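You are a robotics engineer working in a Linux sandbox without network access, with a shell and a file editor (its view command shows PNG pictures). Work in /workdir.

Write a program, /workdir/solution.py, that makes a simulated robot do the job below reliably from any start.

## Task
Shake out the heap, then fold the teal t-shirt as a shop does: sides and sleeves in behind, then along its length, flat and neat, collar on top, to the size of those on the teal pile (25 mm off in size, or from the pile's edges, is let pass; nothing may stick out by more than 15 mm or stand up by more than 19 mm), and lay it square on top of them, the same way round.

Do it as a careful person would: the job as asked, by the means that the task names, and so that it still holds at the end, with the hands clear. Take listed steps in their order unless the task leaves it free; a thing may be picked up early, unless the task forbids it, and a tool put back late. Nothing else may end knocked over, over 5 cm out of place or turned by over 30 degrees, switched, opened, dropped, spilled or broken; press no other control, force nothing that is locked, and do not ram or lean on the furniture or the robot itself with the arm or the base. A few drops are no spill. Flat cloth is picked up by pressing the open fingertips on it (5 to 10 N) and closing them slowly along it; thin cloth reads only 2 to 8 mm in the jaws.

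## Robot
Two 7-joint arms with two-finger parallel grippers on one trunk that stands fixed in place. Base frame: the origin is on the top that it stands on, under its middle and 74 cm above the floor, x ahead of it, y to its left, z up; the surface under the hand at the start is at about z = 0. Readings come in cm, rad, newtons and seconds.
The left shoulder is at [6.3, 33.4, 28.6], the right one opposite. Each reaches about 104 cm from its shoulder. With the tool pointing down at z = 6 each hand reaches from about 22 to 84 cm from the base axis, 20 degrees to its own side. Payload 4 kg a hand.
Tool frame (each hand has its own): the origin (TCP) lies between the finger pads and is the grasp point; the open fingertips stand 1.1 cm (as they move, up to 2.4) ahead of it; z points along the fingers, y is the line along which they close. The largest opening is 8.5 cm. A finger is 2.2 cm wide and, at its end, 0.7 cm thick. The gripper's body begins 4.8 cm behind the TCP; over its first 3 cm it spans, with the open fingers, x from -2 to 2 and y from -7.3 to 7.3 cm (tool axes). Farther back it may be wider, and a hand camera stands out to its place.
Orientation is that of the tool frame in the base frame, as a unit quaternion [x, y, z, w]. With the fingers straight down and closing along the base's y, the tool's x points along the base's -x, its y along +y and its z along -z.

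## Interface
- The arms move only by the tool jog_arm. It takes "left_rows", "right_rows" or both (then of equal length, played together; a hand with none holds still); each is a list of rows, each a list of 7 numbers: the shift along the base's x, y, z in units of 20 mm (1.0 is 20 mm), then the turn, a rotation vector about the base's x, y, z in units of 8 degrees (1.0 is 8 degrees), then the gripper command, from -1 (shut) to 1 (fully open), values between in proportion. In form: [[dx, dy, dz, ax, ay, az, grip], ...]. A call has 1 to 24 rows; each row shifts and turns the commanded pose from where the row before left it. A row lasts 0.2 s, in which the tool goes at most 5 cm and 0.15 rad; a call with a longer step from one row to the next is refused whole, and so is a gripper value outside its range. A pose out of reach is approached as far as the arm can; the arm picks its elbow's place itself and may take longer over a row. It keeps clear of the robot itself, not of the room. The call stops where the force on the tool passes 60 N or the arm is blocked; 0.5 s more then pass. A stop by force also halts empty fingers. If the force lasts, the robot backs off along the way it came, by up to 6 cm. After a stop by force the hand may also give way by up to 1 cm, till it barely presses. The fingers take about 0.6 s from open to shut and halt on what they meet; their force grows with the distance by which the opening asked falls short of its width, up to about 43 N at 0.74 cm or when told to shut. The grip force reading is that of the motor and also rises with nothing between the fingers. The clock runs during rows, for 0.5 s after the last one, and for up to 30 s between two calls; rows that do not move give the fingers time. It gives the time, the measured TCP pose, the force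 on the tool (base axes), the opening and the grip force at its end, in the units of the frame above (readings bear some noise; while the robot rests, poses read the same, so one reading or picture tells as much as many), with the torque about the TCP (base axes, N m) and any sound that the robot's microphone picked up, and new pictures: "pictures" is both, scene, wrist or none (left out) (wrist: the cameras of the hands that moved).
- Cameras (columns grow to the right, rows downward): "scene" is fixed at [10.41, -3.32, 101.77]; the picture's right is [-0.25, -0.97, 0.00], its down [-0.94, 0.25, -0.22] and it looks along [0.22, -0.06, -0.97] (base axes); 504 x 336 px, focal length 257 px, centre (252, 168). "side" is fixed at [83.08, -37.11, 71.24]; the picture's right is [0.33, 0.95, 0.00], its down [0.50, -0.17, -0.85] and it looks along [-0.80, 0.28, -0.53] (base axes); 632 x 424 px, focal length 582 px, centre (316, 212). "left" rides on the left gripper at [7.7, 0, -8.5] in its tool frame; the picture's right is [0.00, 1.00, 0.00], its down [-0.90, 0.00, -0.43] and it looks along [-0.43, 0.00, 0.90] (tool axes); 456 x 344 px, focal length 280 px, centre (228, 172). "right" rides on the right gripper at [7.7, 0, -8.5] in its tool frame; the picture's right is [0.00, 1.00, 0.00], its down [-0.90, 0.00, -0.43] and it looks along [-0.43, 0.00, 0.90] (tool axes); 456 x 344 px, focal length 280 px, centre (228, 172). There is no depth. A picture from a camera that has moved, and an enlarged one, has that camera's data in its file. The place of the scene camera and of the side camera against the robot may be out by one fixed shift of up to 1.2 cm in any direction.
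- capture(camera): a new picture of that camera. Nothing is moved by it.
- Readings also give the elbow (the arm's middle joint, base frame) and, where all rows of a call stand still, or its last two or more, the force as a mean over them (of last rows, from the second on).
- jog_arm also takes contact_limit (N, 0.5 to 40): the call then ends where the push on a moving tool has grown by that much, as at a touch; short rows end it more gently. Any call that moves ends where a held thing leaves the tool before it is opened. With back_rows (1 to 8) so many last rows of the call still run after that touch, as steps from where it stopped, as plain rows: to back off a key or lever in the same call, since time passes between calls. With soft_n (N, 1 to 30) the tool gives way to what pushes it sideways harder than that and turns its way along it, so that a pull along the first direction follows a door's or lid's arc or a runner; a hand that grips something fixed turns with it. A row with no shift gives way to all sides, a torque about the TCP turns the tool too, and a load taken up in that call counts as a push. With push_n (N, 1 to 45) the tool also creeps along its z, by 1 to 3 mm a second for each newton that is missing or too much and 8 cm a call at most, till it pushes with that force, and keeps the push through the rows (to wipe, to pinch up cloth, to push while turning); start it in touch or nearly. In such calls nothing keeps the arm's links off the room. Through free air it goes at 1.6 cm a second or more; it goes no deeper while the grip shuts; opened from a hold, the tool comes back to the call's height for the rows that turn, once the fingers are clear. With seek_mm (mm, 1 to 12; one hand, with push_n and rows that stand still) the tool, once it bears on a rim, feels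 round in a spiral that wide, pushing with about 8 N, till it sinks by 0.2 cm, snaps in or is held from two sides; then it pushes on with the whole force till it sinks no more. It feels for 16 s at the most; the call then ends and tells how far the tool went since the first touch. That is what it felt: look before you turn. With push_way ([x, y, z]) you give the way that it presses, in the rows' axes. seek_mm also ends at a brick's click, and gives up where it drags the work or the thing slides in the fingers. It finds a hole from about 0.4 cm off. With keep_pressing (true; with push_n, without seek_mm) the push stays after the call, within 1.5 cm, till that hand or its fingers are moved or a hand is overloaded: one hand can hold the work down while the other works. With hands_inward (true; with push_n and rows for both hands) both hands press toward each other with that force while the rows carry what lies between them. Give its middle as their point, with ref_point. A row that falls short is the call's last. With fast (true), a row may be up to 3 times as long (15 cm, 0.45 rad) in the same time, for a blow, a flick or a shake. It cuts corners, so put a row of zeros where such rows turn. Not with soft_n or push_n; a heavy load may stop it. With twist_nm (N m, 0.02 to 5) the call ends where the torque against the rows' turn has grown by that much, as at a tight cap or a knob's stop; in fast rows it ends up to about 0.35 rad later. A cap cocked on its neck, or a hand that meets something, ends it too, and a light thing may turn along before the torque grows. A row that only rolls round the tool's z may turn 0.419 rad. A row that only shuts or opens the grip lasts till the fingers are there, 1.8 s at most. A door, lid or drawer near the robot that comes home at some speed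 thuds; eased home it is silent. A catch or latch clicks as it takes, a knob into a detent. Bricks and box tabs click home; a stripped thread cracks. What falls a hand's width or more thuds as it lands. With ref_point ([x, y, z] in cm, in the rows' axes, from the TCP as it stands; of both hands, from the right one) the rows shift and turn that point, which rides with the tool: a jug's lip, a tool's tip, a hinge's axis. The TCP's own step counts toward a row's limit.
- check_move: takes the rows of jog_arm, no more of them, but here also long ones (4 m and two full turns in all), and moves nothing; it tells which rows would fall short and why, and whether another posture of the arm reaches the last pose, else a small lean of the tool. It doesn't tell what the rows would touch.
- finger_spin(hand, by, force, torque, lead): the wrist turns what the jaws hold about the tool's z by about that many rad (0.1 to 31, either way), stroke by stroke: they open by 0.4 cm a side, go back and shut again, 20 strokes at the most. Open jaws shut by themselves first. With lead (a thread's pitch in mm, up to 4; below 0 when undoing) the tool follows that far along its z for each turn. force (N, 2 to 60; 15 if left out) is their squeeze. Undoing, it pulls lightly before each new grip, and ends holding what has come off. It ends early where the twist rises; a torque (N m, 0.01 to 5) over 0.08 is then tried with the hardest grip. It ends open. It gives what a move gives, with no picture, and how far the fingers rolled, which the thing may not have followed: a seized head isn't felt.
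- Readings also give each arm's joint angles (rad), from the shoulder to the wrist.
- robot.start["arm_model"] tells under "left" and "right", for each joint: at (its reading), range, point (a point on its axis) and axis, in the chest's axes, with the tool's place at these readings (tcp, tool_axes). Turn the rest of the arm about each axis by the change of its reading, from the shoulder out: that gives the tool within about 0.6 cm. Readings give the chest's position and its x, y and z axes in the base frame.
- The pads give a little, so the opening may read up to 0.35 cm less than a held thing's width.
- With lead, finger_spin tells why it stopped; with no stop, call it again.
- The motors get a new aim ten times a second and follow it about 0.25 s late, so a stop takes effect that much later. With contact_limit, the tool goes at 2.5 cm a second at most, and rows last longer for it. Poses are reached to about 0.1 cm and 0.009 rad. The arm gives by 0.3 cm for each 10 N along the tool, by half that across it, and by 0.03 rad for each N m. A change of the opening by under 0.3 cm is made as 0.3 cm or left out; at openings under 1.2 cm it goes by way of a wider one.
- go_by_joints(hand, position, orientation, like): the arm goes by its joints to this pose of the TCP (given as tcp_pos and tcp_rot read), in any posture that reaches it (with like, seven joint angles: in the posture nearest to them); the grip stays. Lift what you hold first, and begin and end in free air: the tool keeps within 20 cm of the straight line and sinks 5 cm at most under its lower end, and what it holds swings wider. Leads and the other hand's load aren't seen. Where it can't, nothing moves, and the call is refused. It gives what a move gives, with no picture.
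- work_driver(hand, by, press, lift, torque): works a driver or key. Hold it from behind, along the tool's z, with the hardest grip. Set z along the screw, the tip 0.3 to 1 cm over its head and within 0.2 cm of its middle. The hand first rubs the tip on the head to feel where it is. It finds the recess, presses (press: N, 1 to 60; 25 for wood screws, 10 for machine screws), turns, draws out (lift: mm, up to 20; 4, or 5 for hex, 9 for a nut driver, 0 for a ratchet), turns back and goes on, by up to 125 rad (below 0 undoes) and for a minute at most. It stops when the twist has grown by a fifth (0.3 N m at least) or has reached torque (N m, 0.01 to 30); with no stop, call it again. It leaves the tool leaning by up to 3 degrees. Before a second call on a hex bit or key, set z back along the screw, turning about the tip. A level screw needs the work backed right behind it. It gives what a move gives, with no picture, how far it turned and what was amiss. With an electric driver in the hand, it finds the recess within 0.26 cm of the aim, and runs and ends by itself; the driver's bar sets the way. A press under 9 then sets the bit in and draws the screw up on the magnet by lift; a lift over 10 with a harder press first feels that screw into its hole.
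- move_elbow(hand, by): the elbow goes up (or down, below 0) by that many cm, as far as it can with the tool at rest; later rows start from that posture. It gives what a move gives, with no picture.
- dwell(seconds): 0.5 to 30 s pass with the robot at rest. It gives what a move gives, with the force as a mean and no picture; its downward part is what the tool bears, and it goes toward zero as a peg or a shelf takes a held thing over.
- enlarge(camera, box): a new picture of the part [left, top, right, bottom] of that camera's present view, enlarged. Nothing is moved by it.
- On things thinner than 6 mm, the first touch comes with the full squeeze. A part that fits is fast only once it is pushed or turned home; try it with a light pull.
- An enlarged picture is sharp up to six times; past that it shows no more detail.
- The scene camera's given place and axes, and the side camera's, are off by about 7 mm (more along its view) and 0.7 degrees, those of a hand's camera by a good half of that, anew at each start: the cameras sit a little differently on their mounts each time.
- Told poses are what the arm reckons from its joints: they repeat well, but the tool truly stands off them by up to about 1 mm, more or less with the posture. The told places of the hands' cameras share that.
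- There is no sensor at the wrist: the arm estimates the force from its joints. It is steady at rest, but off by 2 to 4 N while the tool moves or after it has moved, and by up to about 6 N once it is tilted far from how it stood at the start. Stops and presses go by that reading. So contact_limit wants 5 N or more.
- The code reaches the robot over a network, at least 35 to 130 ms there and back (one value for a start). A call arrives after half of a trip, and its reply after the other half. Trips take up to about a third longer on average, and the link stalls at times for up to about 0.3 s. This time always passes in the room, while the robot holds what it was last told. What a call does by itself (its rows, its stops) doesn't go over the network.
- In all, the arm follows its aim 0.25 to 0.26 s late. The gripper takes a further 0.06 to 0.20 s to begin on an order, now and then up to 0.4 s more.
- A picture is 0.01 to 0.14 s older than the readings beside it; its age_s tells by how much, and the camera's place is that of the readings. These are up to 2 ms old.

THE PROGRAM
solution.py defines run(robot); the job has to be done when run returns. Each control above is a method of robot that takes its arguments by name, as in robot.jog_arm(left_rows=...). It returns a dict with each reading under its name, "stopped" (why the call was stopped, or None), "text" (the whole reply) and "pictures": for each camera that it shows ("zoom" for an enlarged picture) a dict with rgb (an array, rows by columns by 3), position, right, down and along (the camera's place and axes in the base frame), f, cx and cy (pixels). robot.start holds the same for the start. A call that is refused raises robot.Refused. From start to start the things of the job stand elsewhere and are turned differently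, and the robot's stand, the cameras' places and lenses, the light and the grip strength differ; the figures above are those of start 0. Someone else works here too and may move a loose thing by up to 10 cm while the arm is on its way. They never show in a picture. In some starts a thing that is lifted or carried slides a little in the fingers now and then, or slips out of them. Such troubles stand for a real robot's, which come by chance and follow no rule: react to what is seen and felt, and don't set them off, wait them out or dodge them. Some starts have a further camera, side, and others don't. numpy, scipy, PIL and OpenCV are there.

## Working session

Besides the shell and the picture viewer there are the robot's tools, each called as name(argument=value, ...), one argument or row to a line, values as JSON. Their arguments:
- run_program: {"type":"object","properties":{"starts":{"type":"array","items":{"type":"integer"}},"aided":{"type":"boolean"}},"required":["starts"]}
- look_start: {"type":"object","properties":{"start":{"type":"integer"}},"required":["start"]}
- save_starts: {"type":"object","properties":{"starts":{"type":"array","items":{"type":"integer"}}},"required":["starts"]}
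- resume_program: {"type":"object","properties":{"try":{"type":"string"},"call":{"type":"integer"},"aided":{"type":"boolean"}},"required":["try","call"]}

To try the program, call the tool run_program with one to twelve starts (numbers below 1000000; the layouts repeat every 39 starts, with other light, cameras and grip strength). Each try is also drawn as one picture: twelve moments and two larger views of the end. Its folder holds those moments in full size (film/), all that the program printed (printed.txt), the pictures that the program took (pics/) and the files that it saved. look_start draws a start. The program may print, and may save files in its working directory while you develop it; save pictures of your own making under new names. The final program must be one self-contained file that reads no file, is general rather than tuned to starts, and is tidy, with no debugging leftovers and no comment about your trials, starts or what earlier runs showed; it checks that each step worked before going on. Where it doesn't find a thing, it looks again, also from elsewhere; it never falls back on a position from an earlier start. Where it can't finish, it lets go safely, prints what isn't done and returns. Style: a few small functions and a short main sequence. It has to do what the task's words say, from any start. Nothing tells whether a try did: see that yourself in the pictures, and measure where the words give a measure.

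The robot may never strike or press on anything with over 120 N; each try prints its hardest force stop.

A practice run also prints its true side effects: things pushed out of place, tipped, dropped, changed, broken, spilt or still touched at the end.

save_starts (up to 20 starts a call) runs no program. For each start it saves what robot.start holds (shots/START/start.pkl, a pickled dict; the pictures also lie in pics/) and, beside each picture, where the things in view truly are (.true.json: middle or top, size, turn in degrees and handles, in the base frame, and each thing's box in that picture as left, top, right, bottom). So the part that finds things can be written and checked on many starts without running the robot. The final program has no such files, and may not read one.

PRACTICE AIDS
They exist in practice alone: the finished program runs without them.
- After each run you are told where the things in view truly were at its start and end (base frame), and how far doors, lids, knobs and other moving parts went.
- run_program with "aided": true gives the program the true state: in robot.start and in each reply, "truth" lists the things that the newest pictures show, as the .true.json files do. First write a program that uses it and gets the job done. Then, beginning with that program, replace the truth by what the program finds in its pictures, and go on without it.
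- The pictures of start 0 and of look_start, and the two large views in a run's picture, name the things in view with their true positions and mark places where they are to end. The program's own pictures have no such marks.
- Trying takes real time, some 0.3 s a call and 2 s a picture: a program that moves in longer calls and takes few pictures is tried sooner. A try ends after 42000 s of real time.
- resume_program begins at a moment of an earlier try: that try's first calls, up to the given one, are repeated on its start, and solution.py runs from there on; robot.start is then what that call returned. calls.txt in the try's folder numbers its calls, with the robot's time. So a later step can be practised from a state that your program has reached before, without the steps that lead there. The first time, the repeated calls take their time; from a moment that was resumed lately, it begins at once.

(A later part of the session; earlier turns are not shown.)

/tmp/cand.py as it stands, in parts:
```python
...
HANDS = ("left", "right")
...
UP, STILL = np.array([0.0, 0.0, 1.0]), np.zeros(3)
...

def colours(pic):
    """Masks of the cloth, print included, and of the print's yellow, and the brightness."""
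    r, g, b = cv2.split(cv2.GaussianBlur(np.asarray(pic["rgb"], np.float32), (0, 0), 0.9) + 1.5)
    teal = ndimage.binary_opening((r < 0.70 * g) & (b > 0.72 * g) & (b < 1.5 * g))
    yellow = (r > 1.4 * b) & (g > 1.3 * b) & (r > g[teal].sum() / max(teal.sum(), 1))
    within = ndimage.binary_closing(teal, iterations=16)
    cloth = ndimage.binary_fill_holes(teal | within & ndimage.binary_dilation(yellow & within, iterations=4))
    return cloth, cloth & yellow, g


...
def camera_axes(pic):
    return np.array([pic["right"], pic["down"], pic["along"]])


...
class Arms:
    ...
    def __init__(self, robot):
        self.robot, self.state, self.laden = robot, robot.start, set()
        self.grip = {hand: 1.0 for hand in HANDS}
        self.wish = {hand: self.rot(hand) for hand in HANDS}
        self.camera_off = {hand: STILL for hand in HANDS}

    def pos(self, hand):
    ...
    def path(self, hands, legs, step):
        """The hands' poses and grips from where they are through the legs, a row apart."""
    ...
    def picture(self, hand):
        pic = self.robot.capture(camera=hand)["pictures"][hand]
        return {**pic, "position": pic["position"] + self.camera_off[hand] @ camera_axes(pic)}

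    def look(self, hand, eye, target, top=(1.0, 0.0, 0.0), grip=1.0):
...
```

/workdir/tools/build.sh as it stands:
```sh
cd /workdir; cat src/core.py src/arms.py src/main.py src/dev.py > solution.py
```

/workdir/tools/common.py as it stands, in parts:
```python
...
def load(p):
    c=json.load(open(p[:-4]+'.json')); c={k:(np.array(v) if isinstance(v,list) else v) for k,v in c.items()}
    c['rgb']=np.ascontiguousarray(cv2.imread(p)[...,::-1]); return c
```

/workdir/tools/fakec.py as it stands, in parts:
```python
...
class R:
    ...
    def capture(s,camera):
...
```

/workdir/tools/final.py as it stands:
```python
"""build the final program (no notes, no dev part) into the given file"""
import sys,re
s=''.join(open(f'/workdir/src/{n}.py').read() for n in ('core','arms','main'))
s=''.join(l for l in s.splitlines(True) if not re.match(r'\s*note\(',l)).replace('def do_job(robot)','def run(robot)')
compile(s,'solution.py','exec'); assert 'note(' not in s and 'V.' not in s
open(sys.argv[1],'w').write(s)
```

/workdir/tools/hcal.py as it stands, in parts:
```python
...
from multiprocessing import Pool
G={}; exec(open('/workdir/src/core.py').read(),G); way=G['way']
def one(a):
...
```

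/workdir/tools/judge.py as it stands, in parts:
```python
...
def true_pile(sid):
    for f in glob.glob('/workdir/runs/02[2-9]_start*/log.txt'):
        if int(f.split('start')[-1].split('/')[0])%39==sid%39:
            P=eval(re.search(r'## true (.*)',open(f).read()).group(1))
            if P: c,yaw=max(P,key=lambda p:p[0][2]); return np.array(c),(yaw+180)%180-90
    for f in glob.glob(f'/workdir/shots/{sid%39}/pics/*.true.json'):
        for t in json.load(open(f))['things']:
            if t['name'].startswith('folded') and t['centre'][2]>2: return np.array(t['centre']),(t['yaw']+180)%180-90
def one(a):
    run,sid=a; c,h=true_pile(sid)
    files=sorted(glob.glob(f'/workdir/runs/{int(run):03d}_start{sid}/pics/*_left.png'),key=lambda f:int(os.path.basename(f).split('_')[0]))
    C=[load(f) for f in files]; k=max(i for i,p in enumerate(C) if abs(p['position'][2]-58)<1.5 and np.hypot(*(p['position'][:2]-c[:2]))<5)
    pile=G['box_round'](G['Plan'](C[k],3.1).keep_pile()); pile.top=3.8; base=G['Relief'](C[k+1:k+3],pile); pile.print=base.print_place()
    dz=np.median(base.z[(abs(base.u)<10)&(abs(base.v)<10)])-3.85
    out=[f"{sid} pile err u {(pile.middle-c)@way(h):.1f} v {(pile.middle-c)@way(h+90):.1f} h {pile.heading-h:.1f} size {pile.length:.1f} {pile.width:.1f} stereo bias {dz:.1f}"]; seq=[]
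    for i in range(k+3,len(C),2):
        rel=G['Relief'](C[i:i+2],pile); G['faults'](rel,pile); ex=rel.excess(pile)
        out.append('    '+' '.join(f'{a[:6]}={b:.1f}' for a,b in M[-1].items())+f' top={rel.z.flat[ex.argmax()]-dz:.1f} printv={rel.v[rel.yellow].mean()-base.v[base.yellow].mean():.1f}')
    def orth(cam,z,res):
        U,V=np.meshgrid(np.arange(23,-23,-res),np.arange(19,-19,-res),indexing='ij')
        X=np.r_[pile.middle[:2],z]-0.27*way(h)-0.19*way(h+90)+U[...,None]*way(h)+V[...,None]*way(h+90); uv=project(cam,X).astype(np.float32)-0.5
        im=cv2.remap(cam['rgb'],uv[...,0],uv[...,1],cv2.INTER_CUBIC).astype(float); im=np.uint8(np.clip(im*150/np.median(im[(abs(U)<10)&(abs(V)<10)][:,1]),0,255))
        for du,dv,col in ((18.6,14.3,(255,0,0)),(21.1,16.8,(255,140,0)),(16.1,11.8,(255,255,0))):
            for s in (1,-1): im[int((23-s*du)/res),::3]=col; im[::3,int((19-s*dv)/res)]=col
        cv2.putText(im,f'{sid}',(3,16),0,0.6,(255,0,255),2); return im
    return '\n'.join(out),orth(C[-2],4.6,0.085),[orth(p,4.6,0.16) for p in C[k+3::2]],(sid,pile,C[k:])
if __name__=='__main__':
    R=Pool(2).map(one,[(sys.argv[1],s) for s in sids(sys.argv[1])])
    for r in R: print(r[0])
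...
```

View /workdir/view/a.png

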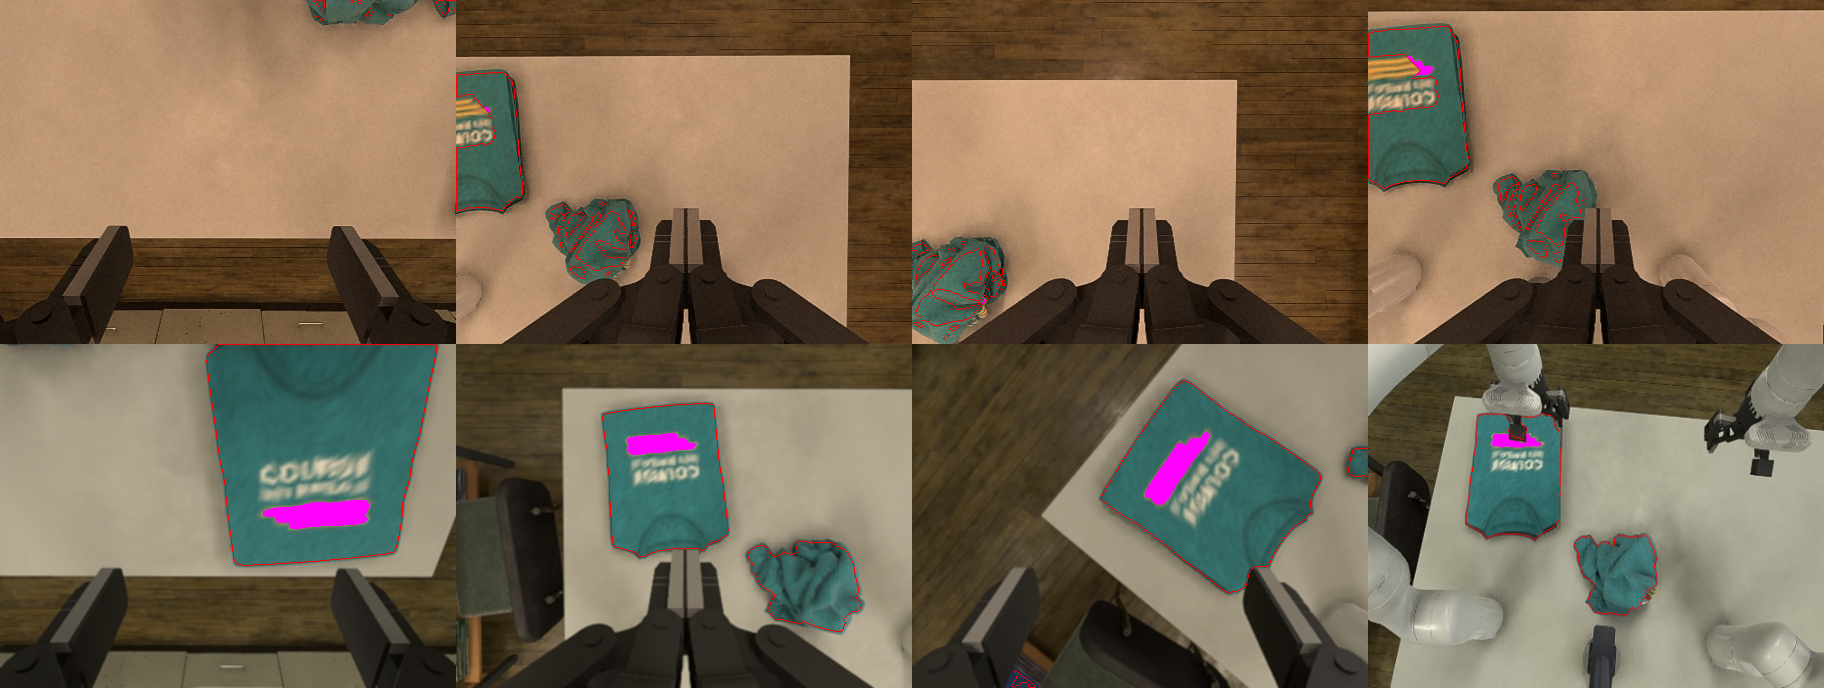

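```bash
cd /workdir && mkdir -p old/failed && sed -i "s/for s in sids(sys.argv\[1\])\]/for s in sids(sys.argv[1]) if str(s) not in sys.argv[2:]]/; s/02\[2-9\]_start/02[2-6]_start/; s/abs(p\['position'\]\[2\]-58)<1.5/abs(p['position'][2]-58)<1.0/" tools/judge.py && python tools/judge.py 30 397
```

```text
391 pile err u 0.5 v 0.6 h -0.6 size 35.1 28.2 stereo bias -0.6
    collar=-0.2 fold=0.2 length=0.2 left_s=0.4 right_=0.8 width=0.0 outlin=1.1 height=2.3 top=8.7 printv=-1.2
    collar=-0.3 fold=1.1 length=1.3 left_s=0.7 right_=1.1 width=0.3 outlin=1.0 height=1.3 top=7.7 printv=-1.5
    collar=-0.0 fold=0.5 length=0.4 left_s=0.1 right_=0.2 width=-0.3 outlin=0.8 height=2.4 top=8.8 printv=-1.3
    collar=-0.0 fold=1.1 length=1.0 left_s=0.1 right_=1.1 width=0.0 outlin=1.1 height=1.3 top=7.7 printv=-1.7
    collar=-0.0 fold=1.7 length=1.6 left_s=0.1 right_=0.2 width=0.0 outlin=1.1 height=2.3 top=8.7 printv=-1.5
    collar=-0.1 fold=1.4 length=1.3 left_s=0.1 right_=0.8 width=0.0 outlin=1.0 height=1.3 top=7.7 printv=-1.5
394 pile err u -0.2 v 0.4 h 0.3 size 34.8 27.9 stereo bias -0.6
    collar=-0.1 fold=0.9 length=0.9 left_s=0.9 right_=1.3 width=1.5 outlin=0.8 height=2.1 top=8.5 printv=-0.5
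    collar=-0.4 fold=-0.6 length=-0.3 left_s=2.1 right_=1.3 width=3.0 outlin=0.9 height=1.1 top=7.5 printv=-0.6
    collar=-0.4 fold=0.6 length=0.9 left_s=-0.0 right_=-0.2 width=-1.2 outlin=0.8 height=2.6 top=9.0 printv=-0.7
    collar=-0.5 fold=-0.6 length=-0.2 left_s=1.2 right_=0.4 width=0.9 outlin=1.3 height=1.1 top=7.3 printv=-0.7
    collar=-0.5 fold=0.9 length=1.3 left_s=1.2 right_=0.4 width=1.2 outlin=1.0 height=1.0 top=7.2 printv=-0.7
398 pile err u 0.2 v -0.8 h -0.2 size 35.1 27.9 stereo bias -0.5
    collar=0.5 fold=0.5 length=-0.2 left_s=0.3 right_=0.1 width=0.0 outlin=0.4 height=2.7 top=8.9 printv=-0.8
    collar=0.3 fold=0.5 length=0.1 left_s=0.6 right_=0.1 width=0.0 outlin=0.6 height=1.4 top=7.7 printv=-1.1
    collar=0.1 fold=0.2 length=-0.1 left_s=0.3 right_=0.1 width=-0.3 outlin=0.4 height=1.5 top=7.8 printv=-1.2
    collar=0.1 fold=0.5 length=0.2 left_s=0.3 right_=0.1 width=-0.3 outlin=0.4 height=1.4 top=7.7 printv=-1.2
    collar=0.1 fold=0.2 length=-0.1 left_s=0.3 right_=0.1 width=-0.3 outlin=0.6 height=1.4 top=7.7 printv=-1.3
399 pile err u 1.2 v 0.6 h -0.5 size 35.7 28.4 stereo bias -0.2
    collar=0.1 fold=-0.2 length=-0.4 left_s=-0.6 right_=0.7 width=-0.2 outlin=0.7 height=2.2 top=8.2 printv=-1.5
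    collar=0.1 fold=-0.2 length=-0.4 left_s=-0.3 right_=0.4 width=-0.2 outlin=0.7 height=1.8 top=7.8 printv=-1.6
    collar=0.1 fold=-0.2 length=-0.3 left_s=-0.6 right_=0.7 width=-0.5 outlin=0.9 height=2.0 top=8.0 printv=-1.7
    collar=0.2 fold=0.4 length=0.1 left_s=-0.3 right_=0.7 width=0.1 outlin=0.8 height=1.2 top=7.1 printv=-1.6
    collar=0.2 fold=0.1 length=-0.2 left_s=-0.6 right_=0.4 width=-0.5 outlin=0.7 height=1.5 top=7.5 printv=-1.5
401 pile err u 0.3 v 0.7 h -0.6 size 34.7 27.9 stereo bias -0.9
    collar=-0.7 fold=0.3 length=1.0 left_s=0.3 right_=0.4 width=0.0 outlin=0.8 height=1.9 top=8.3 printv=-1.1
    collar=-1.0 fold=0.3 length=1.3 left_s=0.6 right_=0.1 width=0.3 outlin=0.9 height=1.3 top=7.5 printv=-1.1
    collar=-1.1 fold=0.6 length=1.6 left_s=1.2 right_=0.4 width=0.9 outlin=1.1 height=1.1 top=7.3 printv=-1.2
    collar=-1.1 fold=0.6 length=1.7 left_s=0.9 right_=0.1 width=0.6 outlin=1.1 height=1.3 top=7.3 printv=-1.2
405 pile err u 0.8 v -0.0 h -0.6 size 34.8 27.6 stereo bias -0.9
    collar=0.4 fold=0.0 length=-0.5 left_s=0.1 right_=-0.1 width=-0.3 outlin=0.7 height=1.7 top=8.2 printv=-1.1
    collar=0.2 fold=-0.3 length=-0.6 left_s=0.7 right_=-0.1 width=0.0 outlin=0.7 height=1.0 top=7.3 printv=-1.0
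    collar=0.3 fold=0.0 length=-0.4 left_s=0.4 right_=-0.1 width=-0.3 outlin=0.6 height=1.2 top=7.5 printv=-1.1
    collar=0.2 fold=0.0 length=-0.3 left_s=0.1 right_=-0.1 width=-0.3 outlin=0.9 height=1.0 top=7.3 printv=-1.2
406 pile err u -0.1 v 0.1 h 0.1 size 35.1 27.9 stereo bias -0.6
    collar=-0.2 fold=1.1 length=1.2 left_s=-0.3 right_=0.4 width=-0.6 outlin=0.7 height=3.3 top=9.7 printv=-2.5
    collar=-0.3 fold=1.1 length=1.2 left_s=-0.0 right_=0.4 width=-0.6 outlin=0.8 height=1.7 top=8.1 printv=-2.6
    collar=-0.3 fold=1.1 length=1.2 left_s=-0.3 right_=0.1 width=-0.9 outlin=0.7 height=2.0 top=8.3 printv=-2.5
    collar=-0.2 fold=1.4 length=1.5 left_s=-0.3 right_=0.4 width=-0.6 outlin=0.8 height=1.6 top=7.8 printv=-2.5
    collar=-0.3 fold=1.1 length=1.2 left_s=-0.0 right_=0.4 width=-0.3 outlin=0.8 height=1.7 top=8.1 printv=-2.5
    collar=-0.2 fold=1.4 length=1.4 left_s=-0.6 right_=0.4 width=-0.9 outlin=0.8 height=1.6 top=8.0 printv=-2.5
    collar=-0.2 fold=1.4 length=1.5 left_s=-0.3 right_=0.1 width=-0.6 outlin=0.8 height=1.6 top=7.8 printv=-2.5
410 pile err u 0.5 v 0.4 h 0.8 size 35.2 28.4 stereo bias -0.4
    collar=-0.2 fold=1.3 length=1.4 left_s=-0.3 right_=1.3 width=0.1 outlin=0.5 height=1.9 top=8.1 printv=-1.1
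    collar=-0.1 fold=1.0 length=1.1 left_s=-0.3 right_=1.3 width=0.7 outlin=0.8 height=1.2 top=6.6 printv=-1.2
    collar=-0.3 fold=0.7 length=1.0 left_s=-0.6 right_=0.1 width=-0.8 outlin=0.7 height=2.2 top=8.3 printv=-1.1
    collar=-0.4 fold=0.7 length=1.0 left_s=-0.3 right_=1.0 width=0.1 outlin=0.8 height=1.0 top=7.1 printv=-1.2
    collar=-0.4 fold=0.7 length=1.0 left_s=-0.3 right_=1.0 width=0.1 outlin=0.8 height=1.0 top=6.8 printv=-1.1
414 pile err u 0.3 v 0.6 h -0.5 size 34.7 27.7 stereo bias -0.5
    collar=0.6 fold=0.6 length=-0.0 left_s=-0.9 right_=1.9 width=0.8 outlin=0.6 height=2.8 top=9.1 printv=-1.2
    collar=0.4 fold=0.3 length=-0.2 left_s=-0.9 right_=2.2 width=1.1 outlin=0.6 height=1.4 top=7.5 printv=-1.5
    collar=1.3 fold=1.2 length=-0.2 left_s=0.6 right_=-0.8 width=-1.0 outlin=0.8 height=1.9 top=8.0 printv=-0.5
    collar=1.3 fold=0.6 length=-0.7 left_s=0.9 right_=-0.2 width=0.5 outlin=0.6 height=1.2 top=7.5 printv=-0.5
    collar=1.3 fold=1.8 length=0.4 left_s=0.9 right_=-0.2 width=0.2 outlin=0.9 height=1.2 top=7.2 printv=-0.6
    collar=1.3 fold=0.9 length=-0.4 left_s=1.2 right_=-0.2 width=0.2 outlin=0.5 height=1.3 top=7.4 printv=-0.6
    collar=1.3 fold=0.9 length=-0.4 left_s=1.2 right_=-0.2 width=0.5 outlin=0.6 height=1.3 top=7.2 printv=-0.6
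415 pile err u 0.5 v 0.9 h -0.8 size 34.8 27.9 stereo bias -0.9
    collar=0.2 fold=-0.0 length=-0.3 left_s=1.8 right_=-0.5 width=0.6 outlin=1.4 height=1.5 top=7.8 printv=-0.2
    collar=0.1 fold=-0.0 length=-0.2 left_s=1.8 right_=-0.5 width=0.6 outlin=1.3 height=1.3 top=7.7 printv=-0.1
    collar=0.3 fold=-0.0 length=-0.4 left_s=-0.3 right_=0.1 width=-0.6 outlin=0.6 height=1.7 top=8.0 printv=-0.6
    collar=0.3 fold=-0.0 length=-0.4 left_s=-0.0 right_=0.4 width=-0.3 outlin=0.8 height=1.1 top=7.2 printv=-0.7
419 pile err u 0.4 v 0.1 h -0.2 size 34.8 28.0 stereo bias -0.6
    collar=-1.2 fold=-0.6 length=0.5 left_s=0.2 right_=2.7 width=2.6 outlin=1.5 height=2.4 top=8.8 printv=-0.2
    collar=-1.3 fold=-0.6 length=0.6 left_s=-0.1 right_=2.7 width=2.3 outlin=1.4 height=1.4 top=7.6 printv=-0.3
    collar=-1.2 fold=-0.6 length=0.5 left_s=-0.1 right_=-0.3 width=-1.0 outlin=1.1 height=3.2 top=9.5 printv=-0.2
    collar=-1.2 fold=-0.6 length=0.5 left_s=0.2 right_=0.9 width=0.2 outlin=1.1 height=1.7 top=7.8 printv=0.0
    collar=-1.2 fold=-0.9 length=0.2 left_s=0.2 right_=0.9 width=0.2 outlin=1.2 height=1.3 top=7.6 printv=-0.0
    collar=-1.2 fold=-0.6 length=0.5 left_s=-0.1 right_=0.6 width=0.2 outlin=0.9 height=1.3 top=7.5 printv=-0.2
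```

View /workdir/view/a.png

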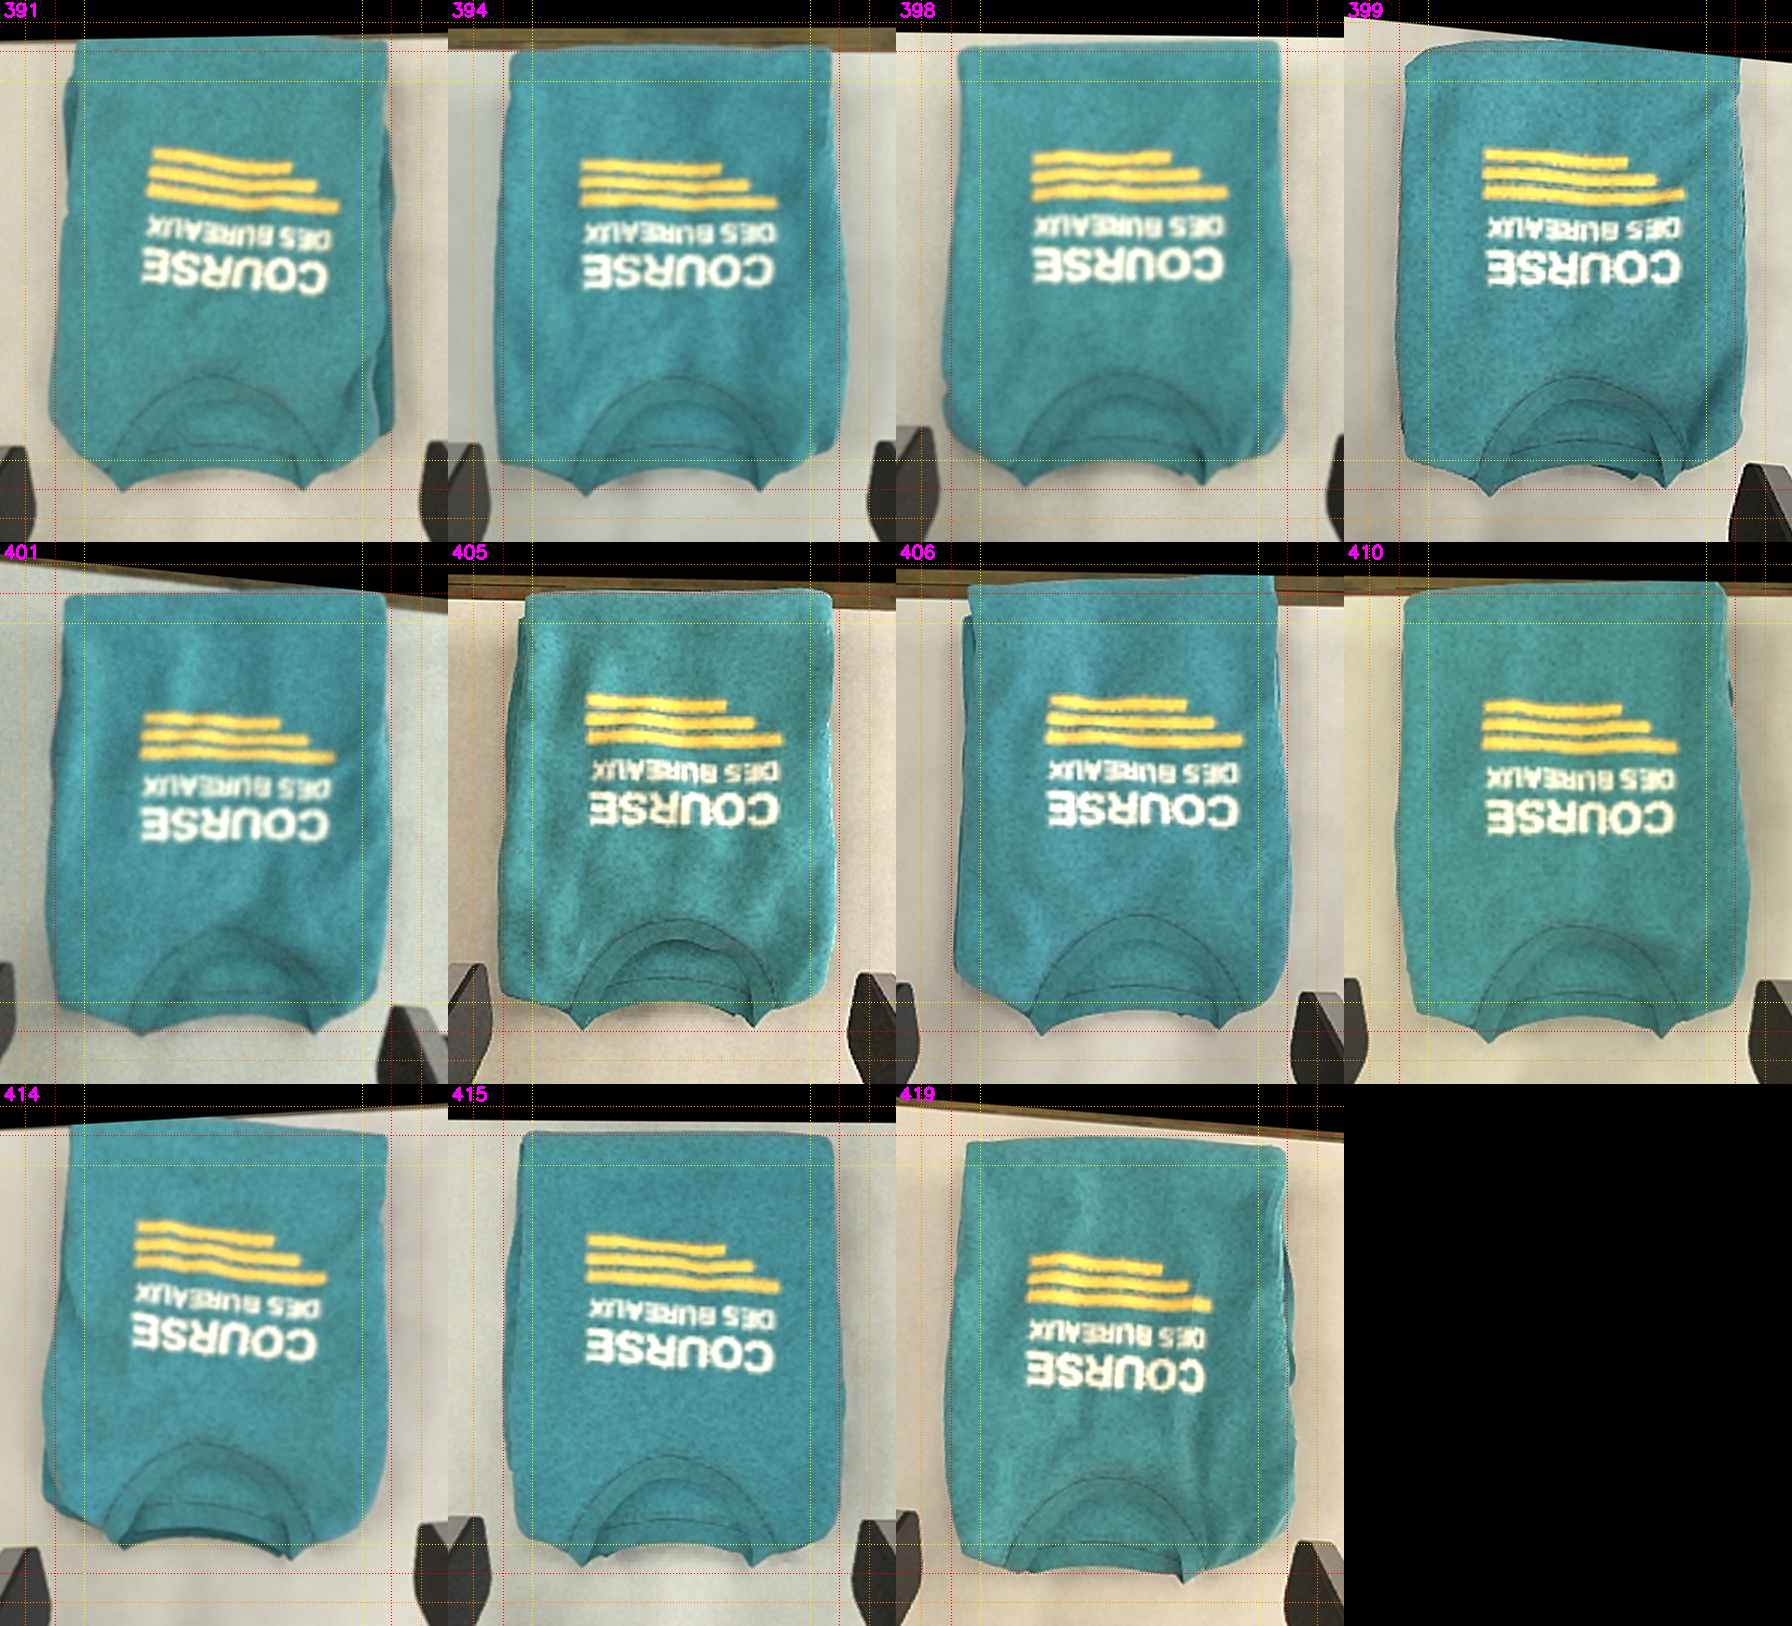

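```bash
cd /workdir && cat > /tmp/cast.py <<'E'
import sys,pickle; sys.path.insert(0,'/workdir/tools')
from rp import *
seen={}; 
for d in sorted(glob.glob('runs/0[123]*_start*')):
    sid=int(d.split('start')[1])
    for hand in ('left','right'):
        for f in sorted(glob.glob(d+f'/pics/*_{hand}.json')):
            j=json.load(open(f))
            if j['position'][2]>65 and j['along'][2]<-0.95 and os.path.exists(f[:-4]+'png'): seen[sid,hand]=f[:-4]+'png'; break
A=[]
for (sid,hand),f in seen.items():
    im=cv2.GaussianBlur(load(f)['rgb'].astype(np.float32),(0,0),0.9)+1.5; px=im.reshape(-1,3); s=px.sum(1)
    t=np.median(px[s>np.percentile(s,80)],0); w=im/t*t[1]
    m=cv2.erode(np.uint8((w[...,0]<0.75*w[...,1])&(w[...,2]>0.8*w[...,1])&(w[...,2]<1.4*w[...,1])),np.ones((5,5)))>0
    rg=(w[...,0]/w[...,1])[m]; bg=(w[...,2]/w[...,1])[m]
    A.append([sid,hand=='right',t[1],t[0]/t[1],t[2]/t[1],np.median((im[...,0]/im[...,1])[m]),np.median((im[...,2]/im[...,1])[m]),np.median(rg),np.percentile(rg,98),np.median(bg),np.median(im[...,1][m]),t.max()])
A=np.array(A); np.set_printoptions(suppress=True,linewidth=200,precision=3)
print(len(A),'sid right g r/g b/g | teal raw rg bg | wb rg rg98 bg | teal g, max'); print(A.mean(0)); print(A.std(0)); print(A.min(0)); print(A.max(0))
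for c in (3,4,7,2): print('by',c); o=np.argsort(A[:,c]); print(A[o[[0,1,2,-3,-2,-1]]])
pickle.dump(seen,open('/tmp/seen.pkl','wb'))
E
python /tmp/cast.py
```

```text
130 sid right g r/g b/g | teal raw rg bg | wb rg rg98 bg | teal g, max
[313.062   0.5   163.922   1.004   0.912   0.49    1.017   0.488   0.628   1.116 104.784 166.495]
[78.327  0.5   18.552  0.042  0.034  0.034  0.04   0.024  0.009  0.007 12.755 18.559]
[ 42.      0.    110.463   0.91    0.777   0.414   0.855   0.444   0.594   1.099  72.827 113.029]
[419.      1.    210.296   1.258   0.985   0.656   1.111   0.522   0.647   1.132 141.079 218.576]
by 3
[[240.      0.    178.764   0.91    0.941   0.423   1.048   0.465   0.62    1.114 114.315 178.764]
 [241.      0.    143.146   0.919   0.949   0.414   1.067   0.451   0.618   1.124  92.118 143.146]
 [384.      0.    154.662   0.926   0.925   0.422   1.047   0.456   0.632   1.131  98.123 154.662]
 [326.      1.    152.821   1.091   0.876   0.559   0.975   0.513   0.626   1.113  99.721 166.652]
 [419.      1.    163.177   1.092   0.872   0.564   0.969   0.517   0.64    1.112 101.386 178.125]
 [397.      1.    150.936   1.258   0.777   0.656   0.855   0.522   0.637   1.101  96.047 189.878]]
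by 4
[[397.      1.    150.936   1.258   0.777   0.656   0.855   0.522   0.637   1.101  96.047 189.878]
 [410.      1.    162.257   0.99    0.778   0.511   0.868   0.516   0.639   1.115 102.294 162.257]
 [410.      0.    146.842   1.034   0.846   0.483   0.957   0.468   0.639   1.132  95.991 151.801]
 [264.      1.    140.954   0.971   0.97    0.484   1.076   0.498   0.619   1.109  86.394 140.954]
 [274.      0.    146.297   0.951   0.984   0.432   1.111   0.454   0.619   1.129  95.496 146.297]
 [245.      0.    189.574   0.952   0.985   0.436   1.106   0.458   0.594   1.123 129.129 189.574]]
by 7
[[329.      0.    110.463   1.023   0.923   0.454   1.034   0.444   0.61    1.12   72.827 113.029]
 [241.      0.    143.146   0.919   0.949   0.414   1.067   0.451   0.618   1.124  92.118 143.146]
 [132.      0.    144.314   0.94    0.966   0.426   1.08    0.453   0.616   1.118  92.578 144.314]
 [350.      1.    179.218   1.02    0.893   0.53    0.992   0.52    0.634   1.111 114.139 182.746]
 [259.      1.    166.642   1.045   0.881   0.543   0.979   0.52    0.637   1.111 108.984 174.151]
 [397.      1.    150.936   1.258   0.777   0.656   0.855   0.522   0.637   1.101  96.047 189.878]]
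by 2
[[329.      0.    110.463   1.023   0.923   0.454   1.034   0.444   0.61    1.12   72.827 113.029]
 [364.      1.    130.593   1.042   0.91    0.525   1.013   0.504   0.622   1.114  84.827 136.117]
 [330.      0.    131.731   0.972   0.912   0.441   1.02    0.454   0.628   1.119  85.426 131.731]
 [414.      1.    202.91    0.978   0.943   0.502   1.04    0.513   0.63    1.103 125.706 202.91 ]
 [379.      0.    207.612   1.053   0.906   0.504   1.012   0.479   0.641   1.117 141.079 218.576]
 [372.      1.    210.296   0.978   0.944   0.504   1.046   0.515   0.63    1.108 127.586 210.296]]
```

save_starts(
  starts=[5000,5001,5002,5003,5004,5005,5006,5007,5008,5009,5010,5011,5012,5013,5014,5015,5016,5017,5018,5019],
)

```text
shots/5000: start.pkl, pics/000_scene.true.json, pics/000_right.true.json, pics/000_left.true.json, pics/000_side.true.json
shots/5001: start.pkl, pics/000_scene.true.json, pics/000_right.true.json, pics/000_left.true.json, pics/000_side.true.json
shots/5002: start.pkl, pics/000_scene.true.json, pics/000_right.true.json, pics/000_left.true.json, pics/000_side.true.json
shots/5003: start.pkl, pics/000_scene.true.json, pics/000_right.true.json, pics/000_left.true.json, pics/000_side.true.json
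shots/5004: start.pkl, pics/000_scene.true.json, pics/000_right.true.json, pics/000_left.true.json, pics/000_side.true.json
shots/5005: start.pkl, pics/000_scene.true.json, pics/000_right.true.json, pics/000_left.true.json, pics/000_side.true.json
shots/5006: start.pkl, pics/000_scene.true.json, pics/000_right.true.json, pics/000_left.true.json, pics/000_side.true.json
shots/5007: start.pkl, pics/000_scene.true.json, pics/000_right.true.json, pics/000_left.true.json, pics/000_side.true.json
shots/5008: start.pkl, pics/000_scene.true.json, pics/000_right.true.json, pics/000_left.true.json, pics/000_side.true.json
shots/5009: start.pkl, pics/000_scene.true.json, pics/000_right.true.json, pics/000_left.true.json, pics/000_side.true.json
shots/5010: start.pkl, pics/000_scene.true.json, pics/000_right.true.json, pics/000_left.true.json, pics/000_side.true.json
shots/5011: start.pkl, pics/000_scene.true.json, pics/000_right.true.json, pics/000_left.true.json, pics/000_side.true.json
shots/5012: start.pkl, pics/000_scene.true.json, pics/000_right.true.json, pics/000_left.true.json, pics/000_side.true.json
shots/5013: start.pkl, pics/000_scene.true.json, pics/000_right.true.json, pics/000_left.true.json, pics/000_side.true.json
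shots/5014: start.pkl, pics/000_scene.true.json, pics/000_right.true.json, pics/000_left.true.json, pics/000_side.true.json
shots/5015: start.pkl, pics/000_scene.true.json, pics/000_right.true.json, pics/000_left.true.json, pics/000_side.true.json
shots/5016: start.pkl, pics/000_scene.true.json, pics/000_right.true.json, pics/000_left.true.json, pics/000_side.true.json
shots/5017: start.pkl, pics/000_scene.true.json, pics/000_right.true.json, pics/000_left.true.json, pics/000_side.true.json
shots/5018: start.pkl, pics/000_scene.true.json, pics/000_right.true.json, pics/000_left.true.json, pics/000_side.true.json
shots/5019: start.pkl, pics/000_scene.true.json, pics/000_right.true.json, pics/000_left.true.json, pics/000_side.true.json
```

```bash
cd /workdir && python - <<'E'
def sub(f,a,b):
    s=open(f).read(); assert s.count(a)==1,(f,a,s.count(a)); open(f,'w').write(s.replace(a,b))
sub('src/core.py','''def colours(pic):
''','''def white_gains(pic):
    """The gains of the three channels that make the bright table in a picture grey."""
    pixels = np.reshape(pic["rgb"], (-1, 3)).astype(float)
    white = np.median(pixels[pixels.sum(1) >= np.percentile(pixels.sum(1), 80)], 0) + 1
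    return white[1] / white


def colours(pic):
''')
sub('src/core.py','(b > 0.72 * g) & (b < 1.5 * g)','(b > 0.79 * g) & (b < 1.64 * g)')
sub('src/core.py','(r > 1.4 * b) & (g > 1.3 * b)','(r > 1.27 * b) & (g > 1.19 * b)')
sub('src/arms.py','''        self.camera_off = {hand: STILL for hand in HANDS}
''','''        self.camera_off, self.gains = {hand: STILL for hand in HANDS}, {}
''')
sub('src/arms.py','''        pic = self.robot.capture(camera=hand)["pictures"][hand]
        return {**pic, "position": pic["position"] + self.camera_off[hand] @ camera_axes(pic)}
''','''        """A hand camera's picture with its place and its colours set right; the first one has to show the table."""
        pic = self.robot.capture(camera=hand)["pictures"][hand]
        return {**pic, "rgb": pic["rgb"] * self.gains.setdefault(hand, white_gains(pic)),
                "position": pic["position"] + self.camera_off[hand] @ camera_axes(pic)}
''')
E
python tools/final.py /tmp/cand.py
```

```text
(no output)
```

```bash
cd /workdir && md5sum solution.py old/solution30.py && ls && wc -l src/*.py /tmp/cand.py && diff -r old/src30 src
```

```text
451251df9c3f31686f8684e5b7e2d37d  solution.py
451251df9c3f31686f8684e5b7e2d37d  old/solution30.py
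model
old
pics
runs
shots
solution.py
src
start0
tools
view
   216 src/arms.py
   128 src/base.py
   374 src/core.py
    59 src/dev.py
    11 src/e1.py
    20 src/e2.py
    64 src/e3.py
   204 src/e4.py
     4 src/ident.py
   486 src/main.py
     5 src/plan.py
    24 src/plan_kin.py
     1 src/st.py
  1049 /tmp/cand.py
  2645 total
diff -r old/src30/arms.py src/arms.py
31c31
<         self.camera_off = {hand: STILL for hand in HANDS}
---
>         self.camera_off, self.gains = {hand: STILL for hand in HANDS}, {}
123a124
>         """A hand camera's picture with its place and its colours set right; the first one has to show the table."""
125c126,127
<         return {**pic, "position": pic["position"] + self.camera_off[hand] @ camera_axes(pic)}
---
>         return {**pic, "rgb": pic["rgb"] * self.gains.setdefault(hand, white_gains(pic)),
>                 "position": pic["position"] + self.camera_off[hand] @ camera_axes(pic)}
Only in src: base.py
diff -r old/src30/core.py src/core.py
143a144,150
> def white_gains(pic):
>     """The gains of the three channels that make the bright table in a picture grey."""
>     pixels = np.reshape(pic["rgb"], (-1, 3)).astype(float)
>     white = np.median(pixels[pixels.sum(1) >= np.percentile(pixels.sum(1), 80)], 0) + 1
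>     return white[1] / white
> 
> 
147,148c154,155
<     teal = ndimage.binary_opening((r < 0.70 * g) & (b > 0.72 * g) & (b < 1.5 * g))
<     yellow = (r > 1.4 * b) & (g > 1.3 * b) & (r > g[teal].sum() / max(teal.sum(), 1))
---
>     teal = ndimage.binary_opening((r < 0.70 * g) & (b > 0.79 * g) & (b < 1.64 * g))
>     yellow = (r > 1.27 * b) & (g > 1.19 * b) & (r > g[teal].sum() / max(teal.sum(), 1))
Only in src: dev.py
Only in src: e1.py
Only in src: e2.py
Only in src: e3.py
Only in src: e4.py
Only in src: ident.py
Only in src: plan.py
Only in src: plan_kin.py
Only in src: st.py
```

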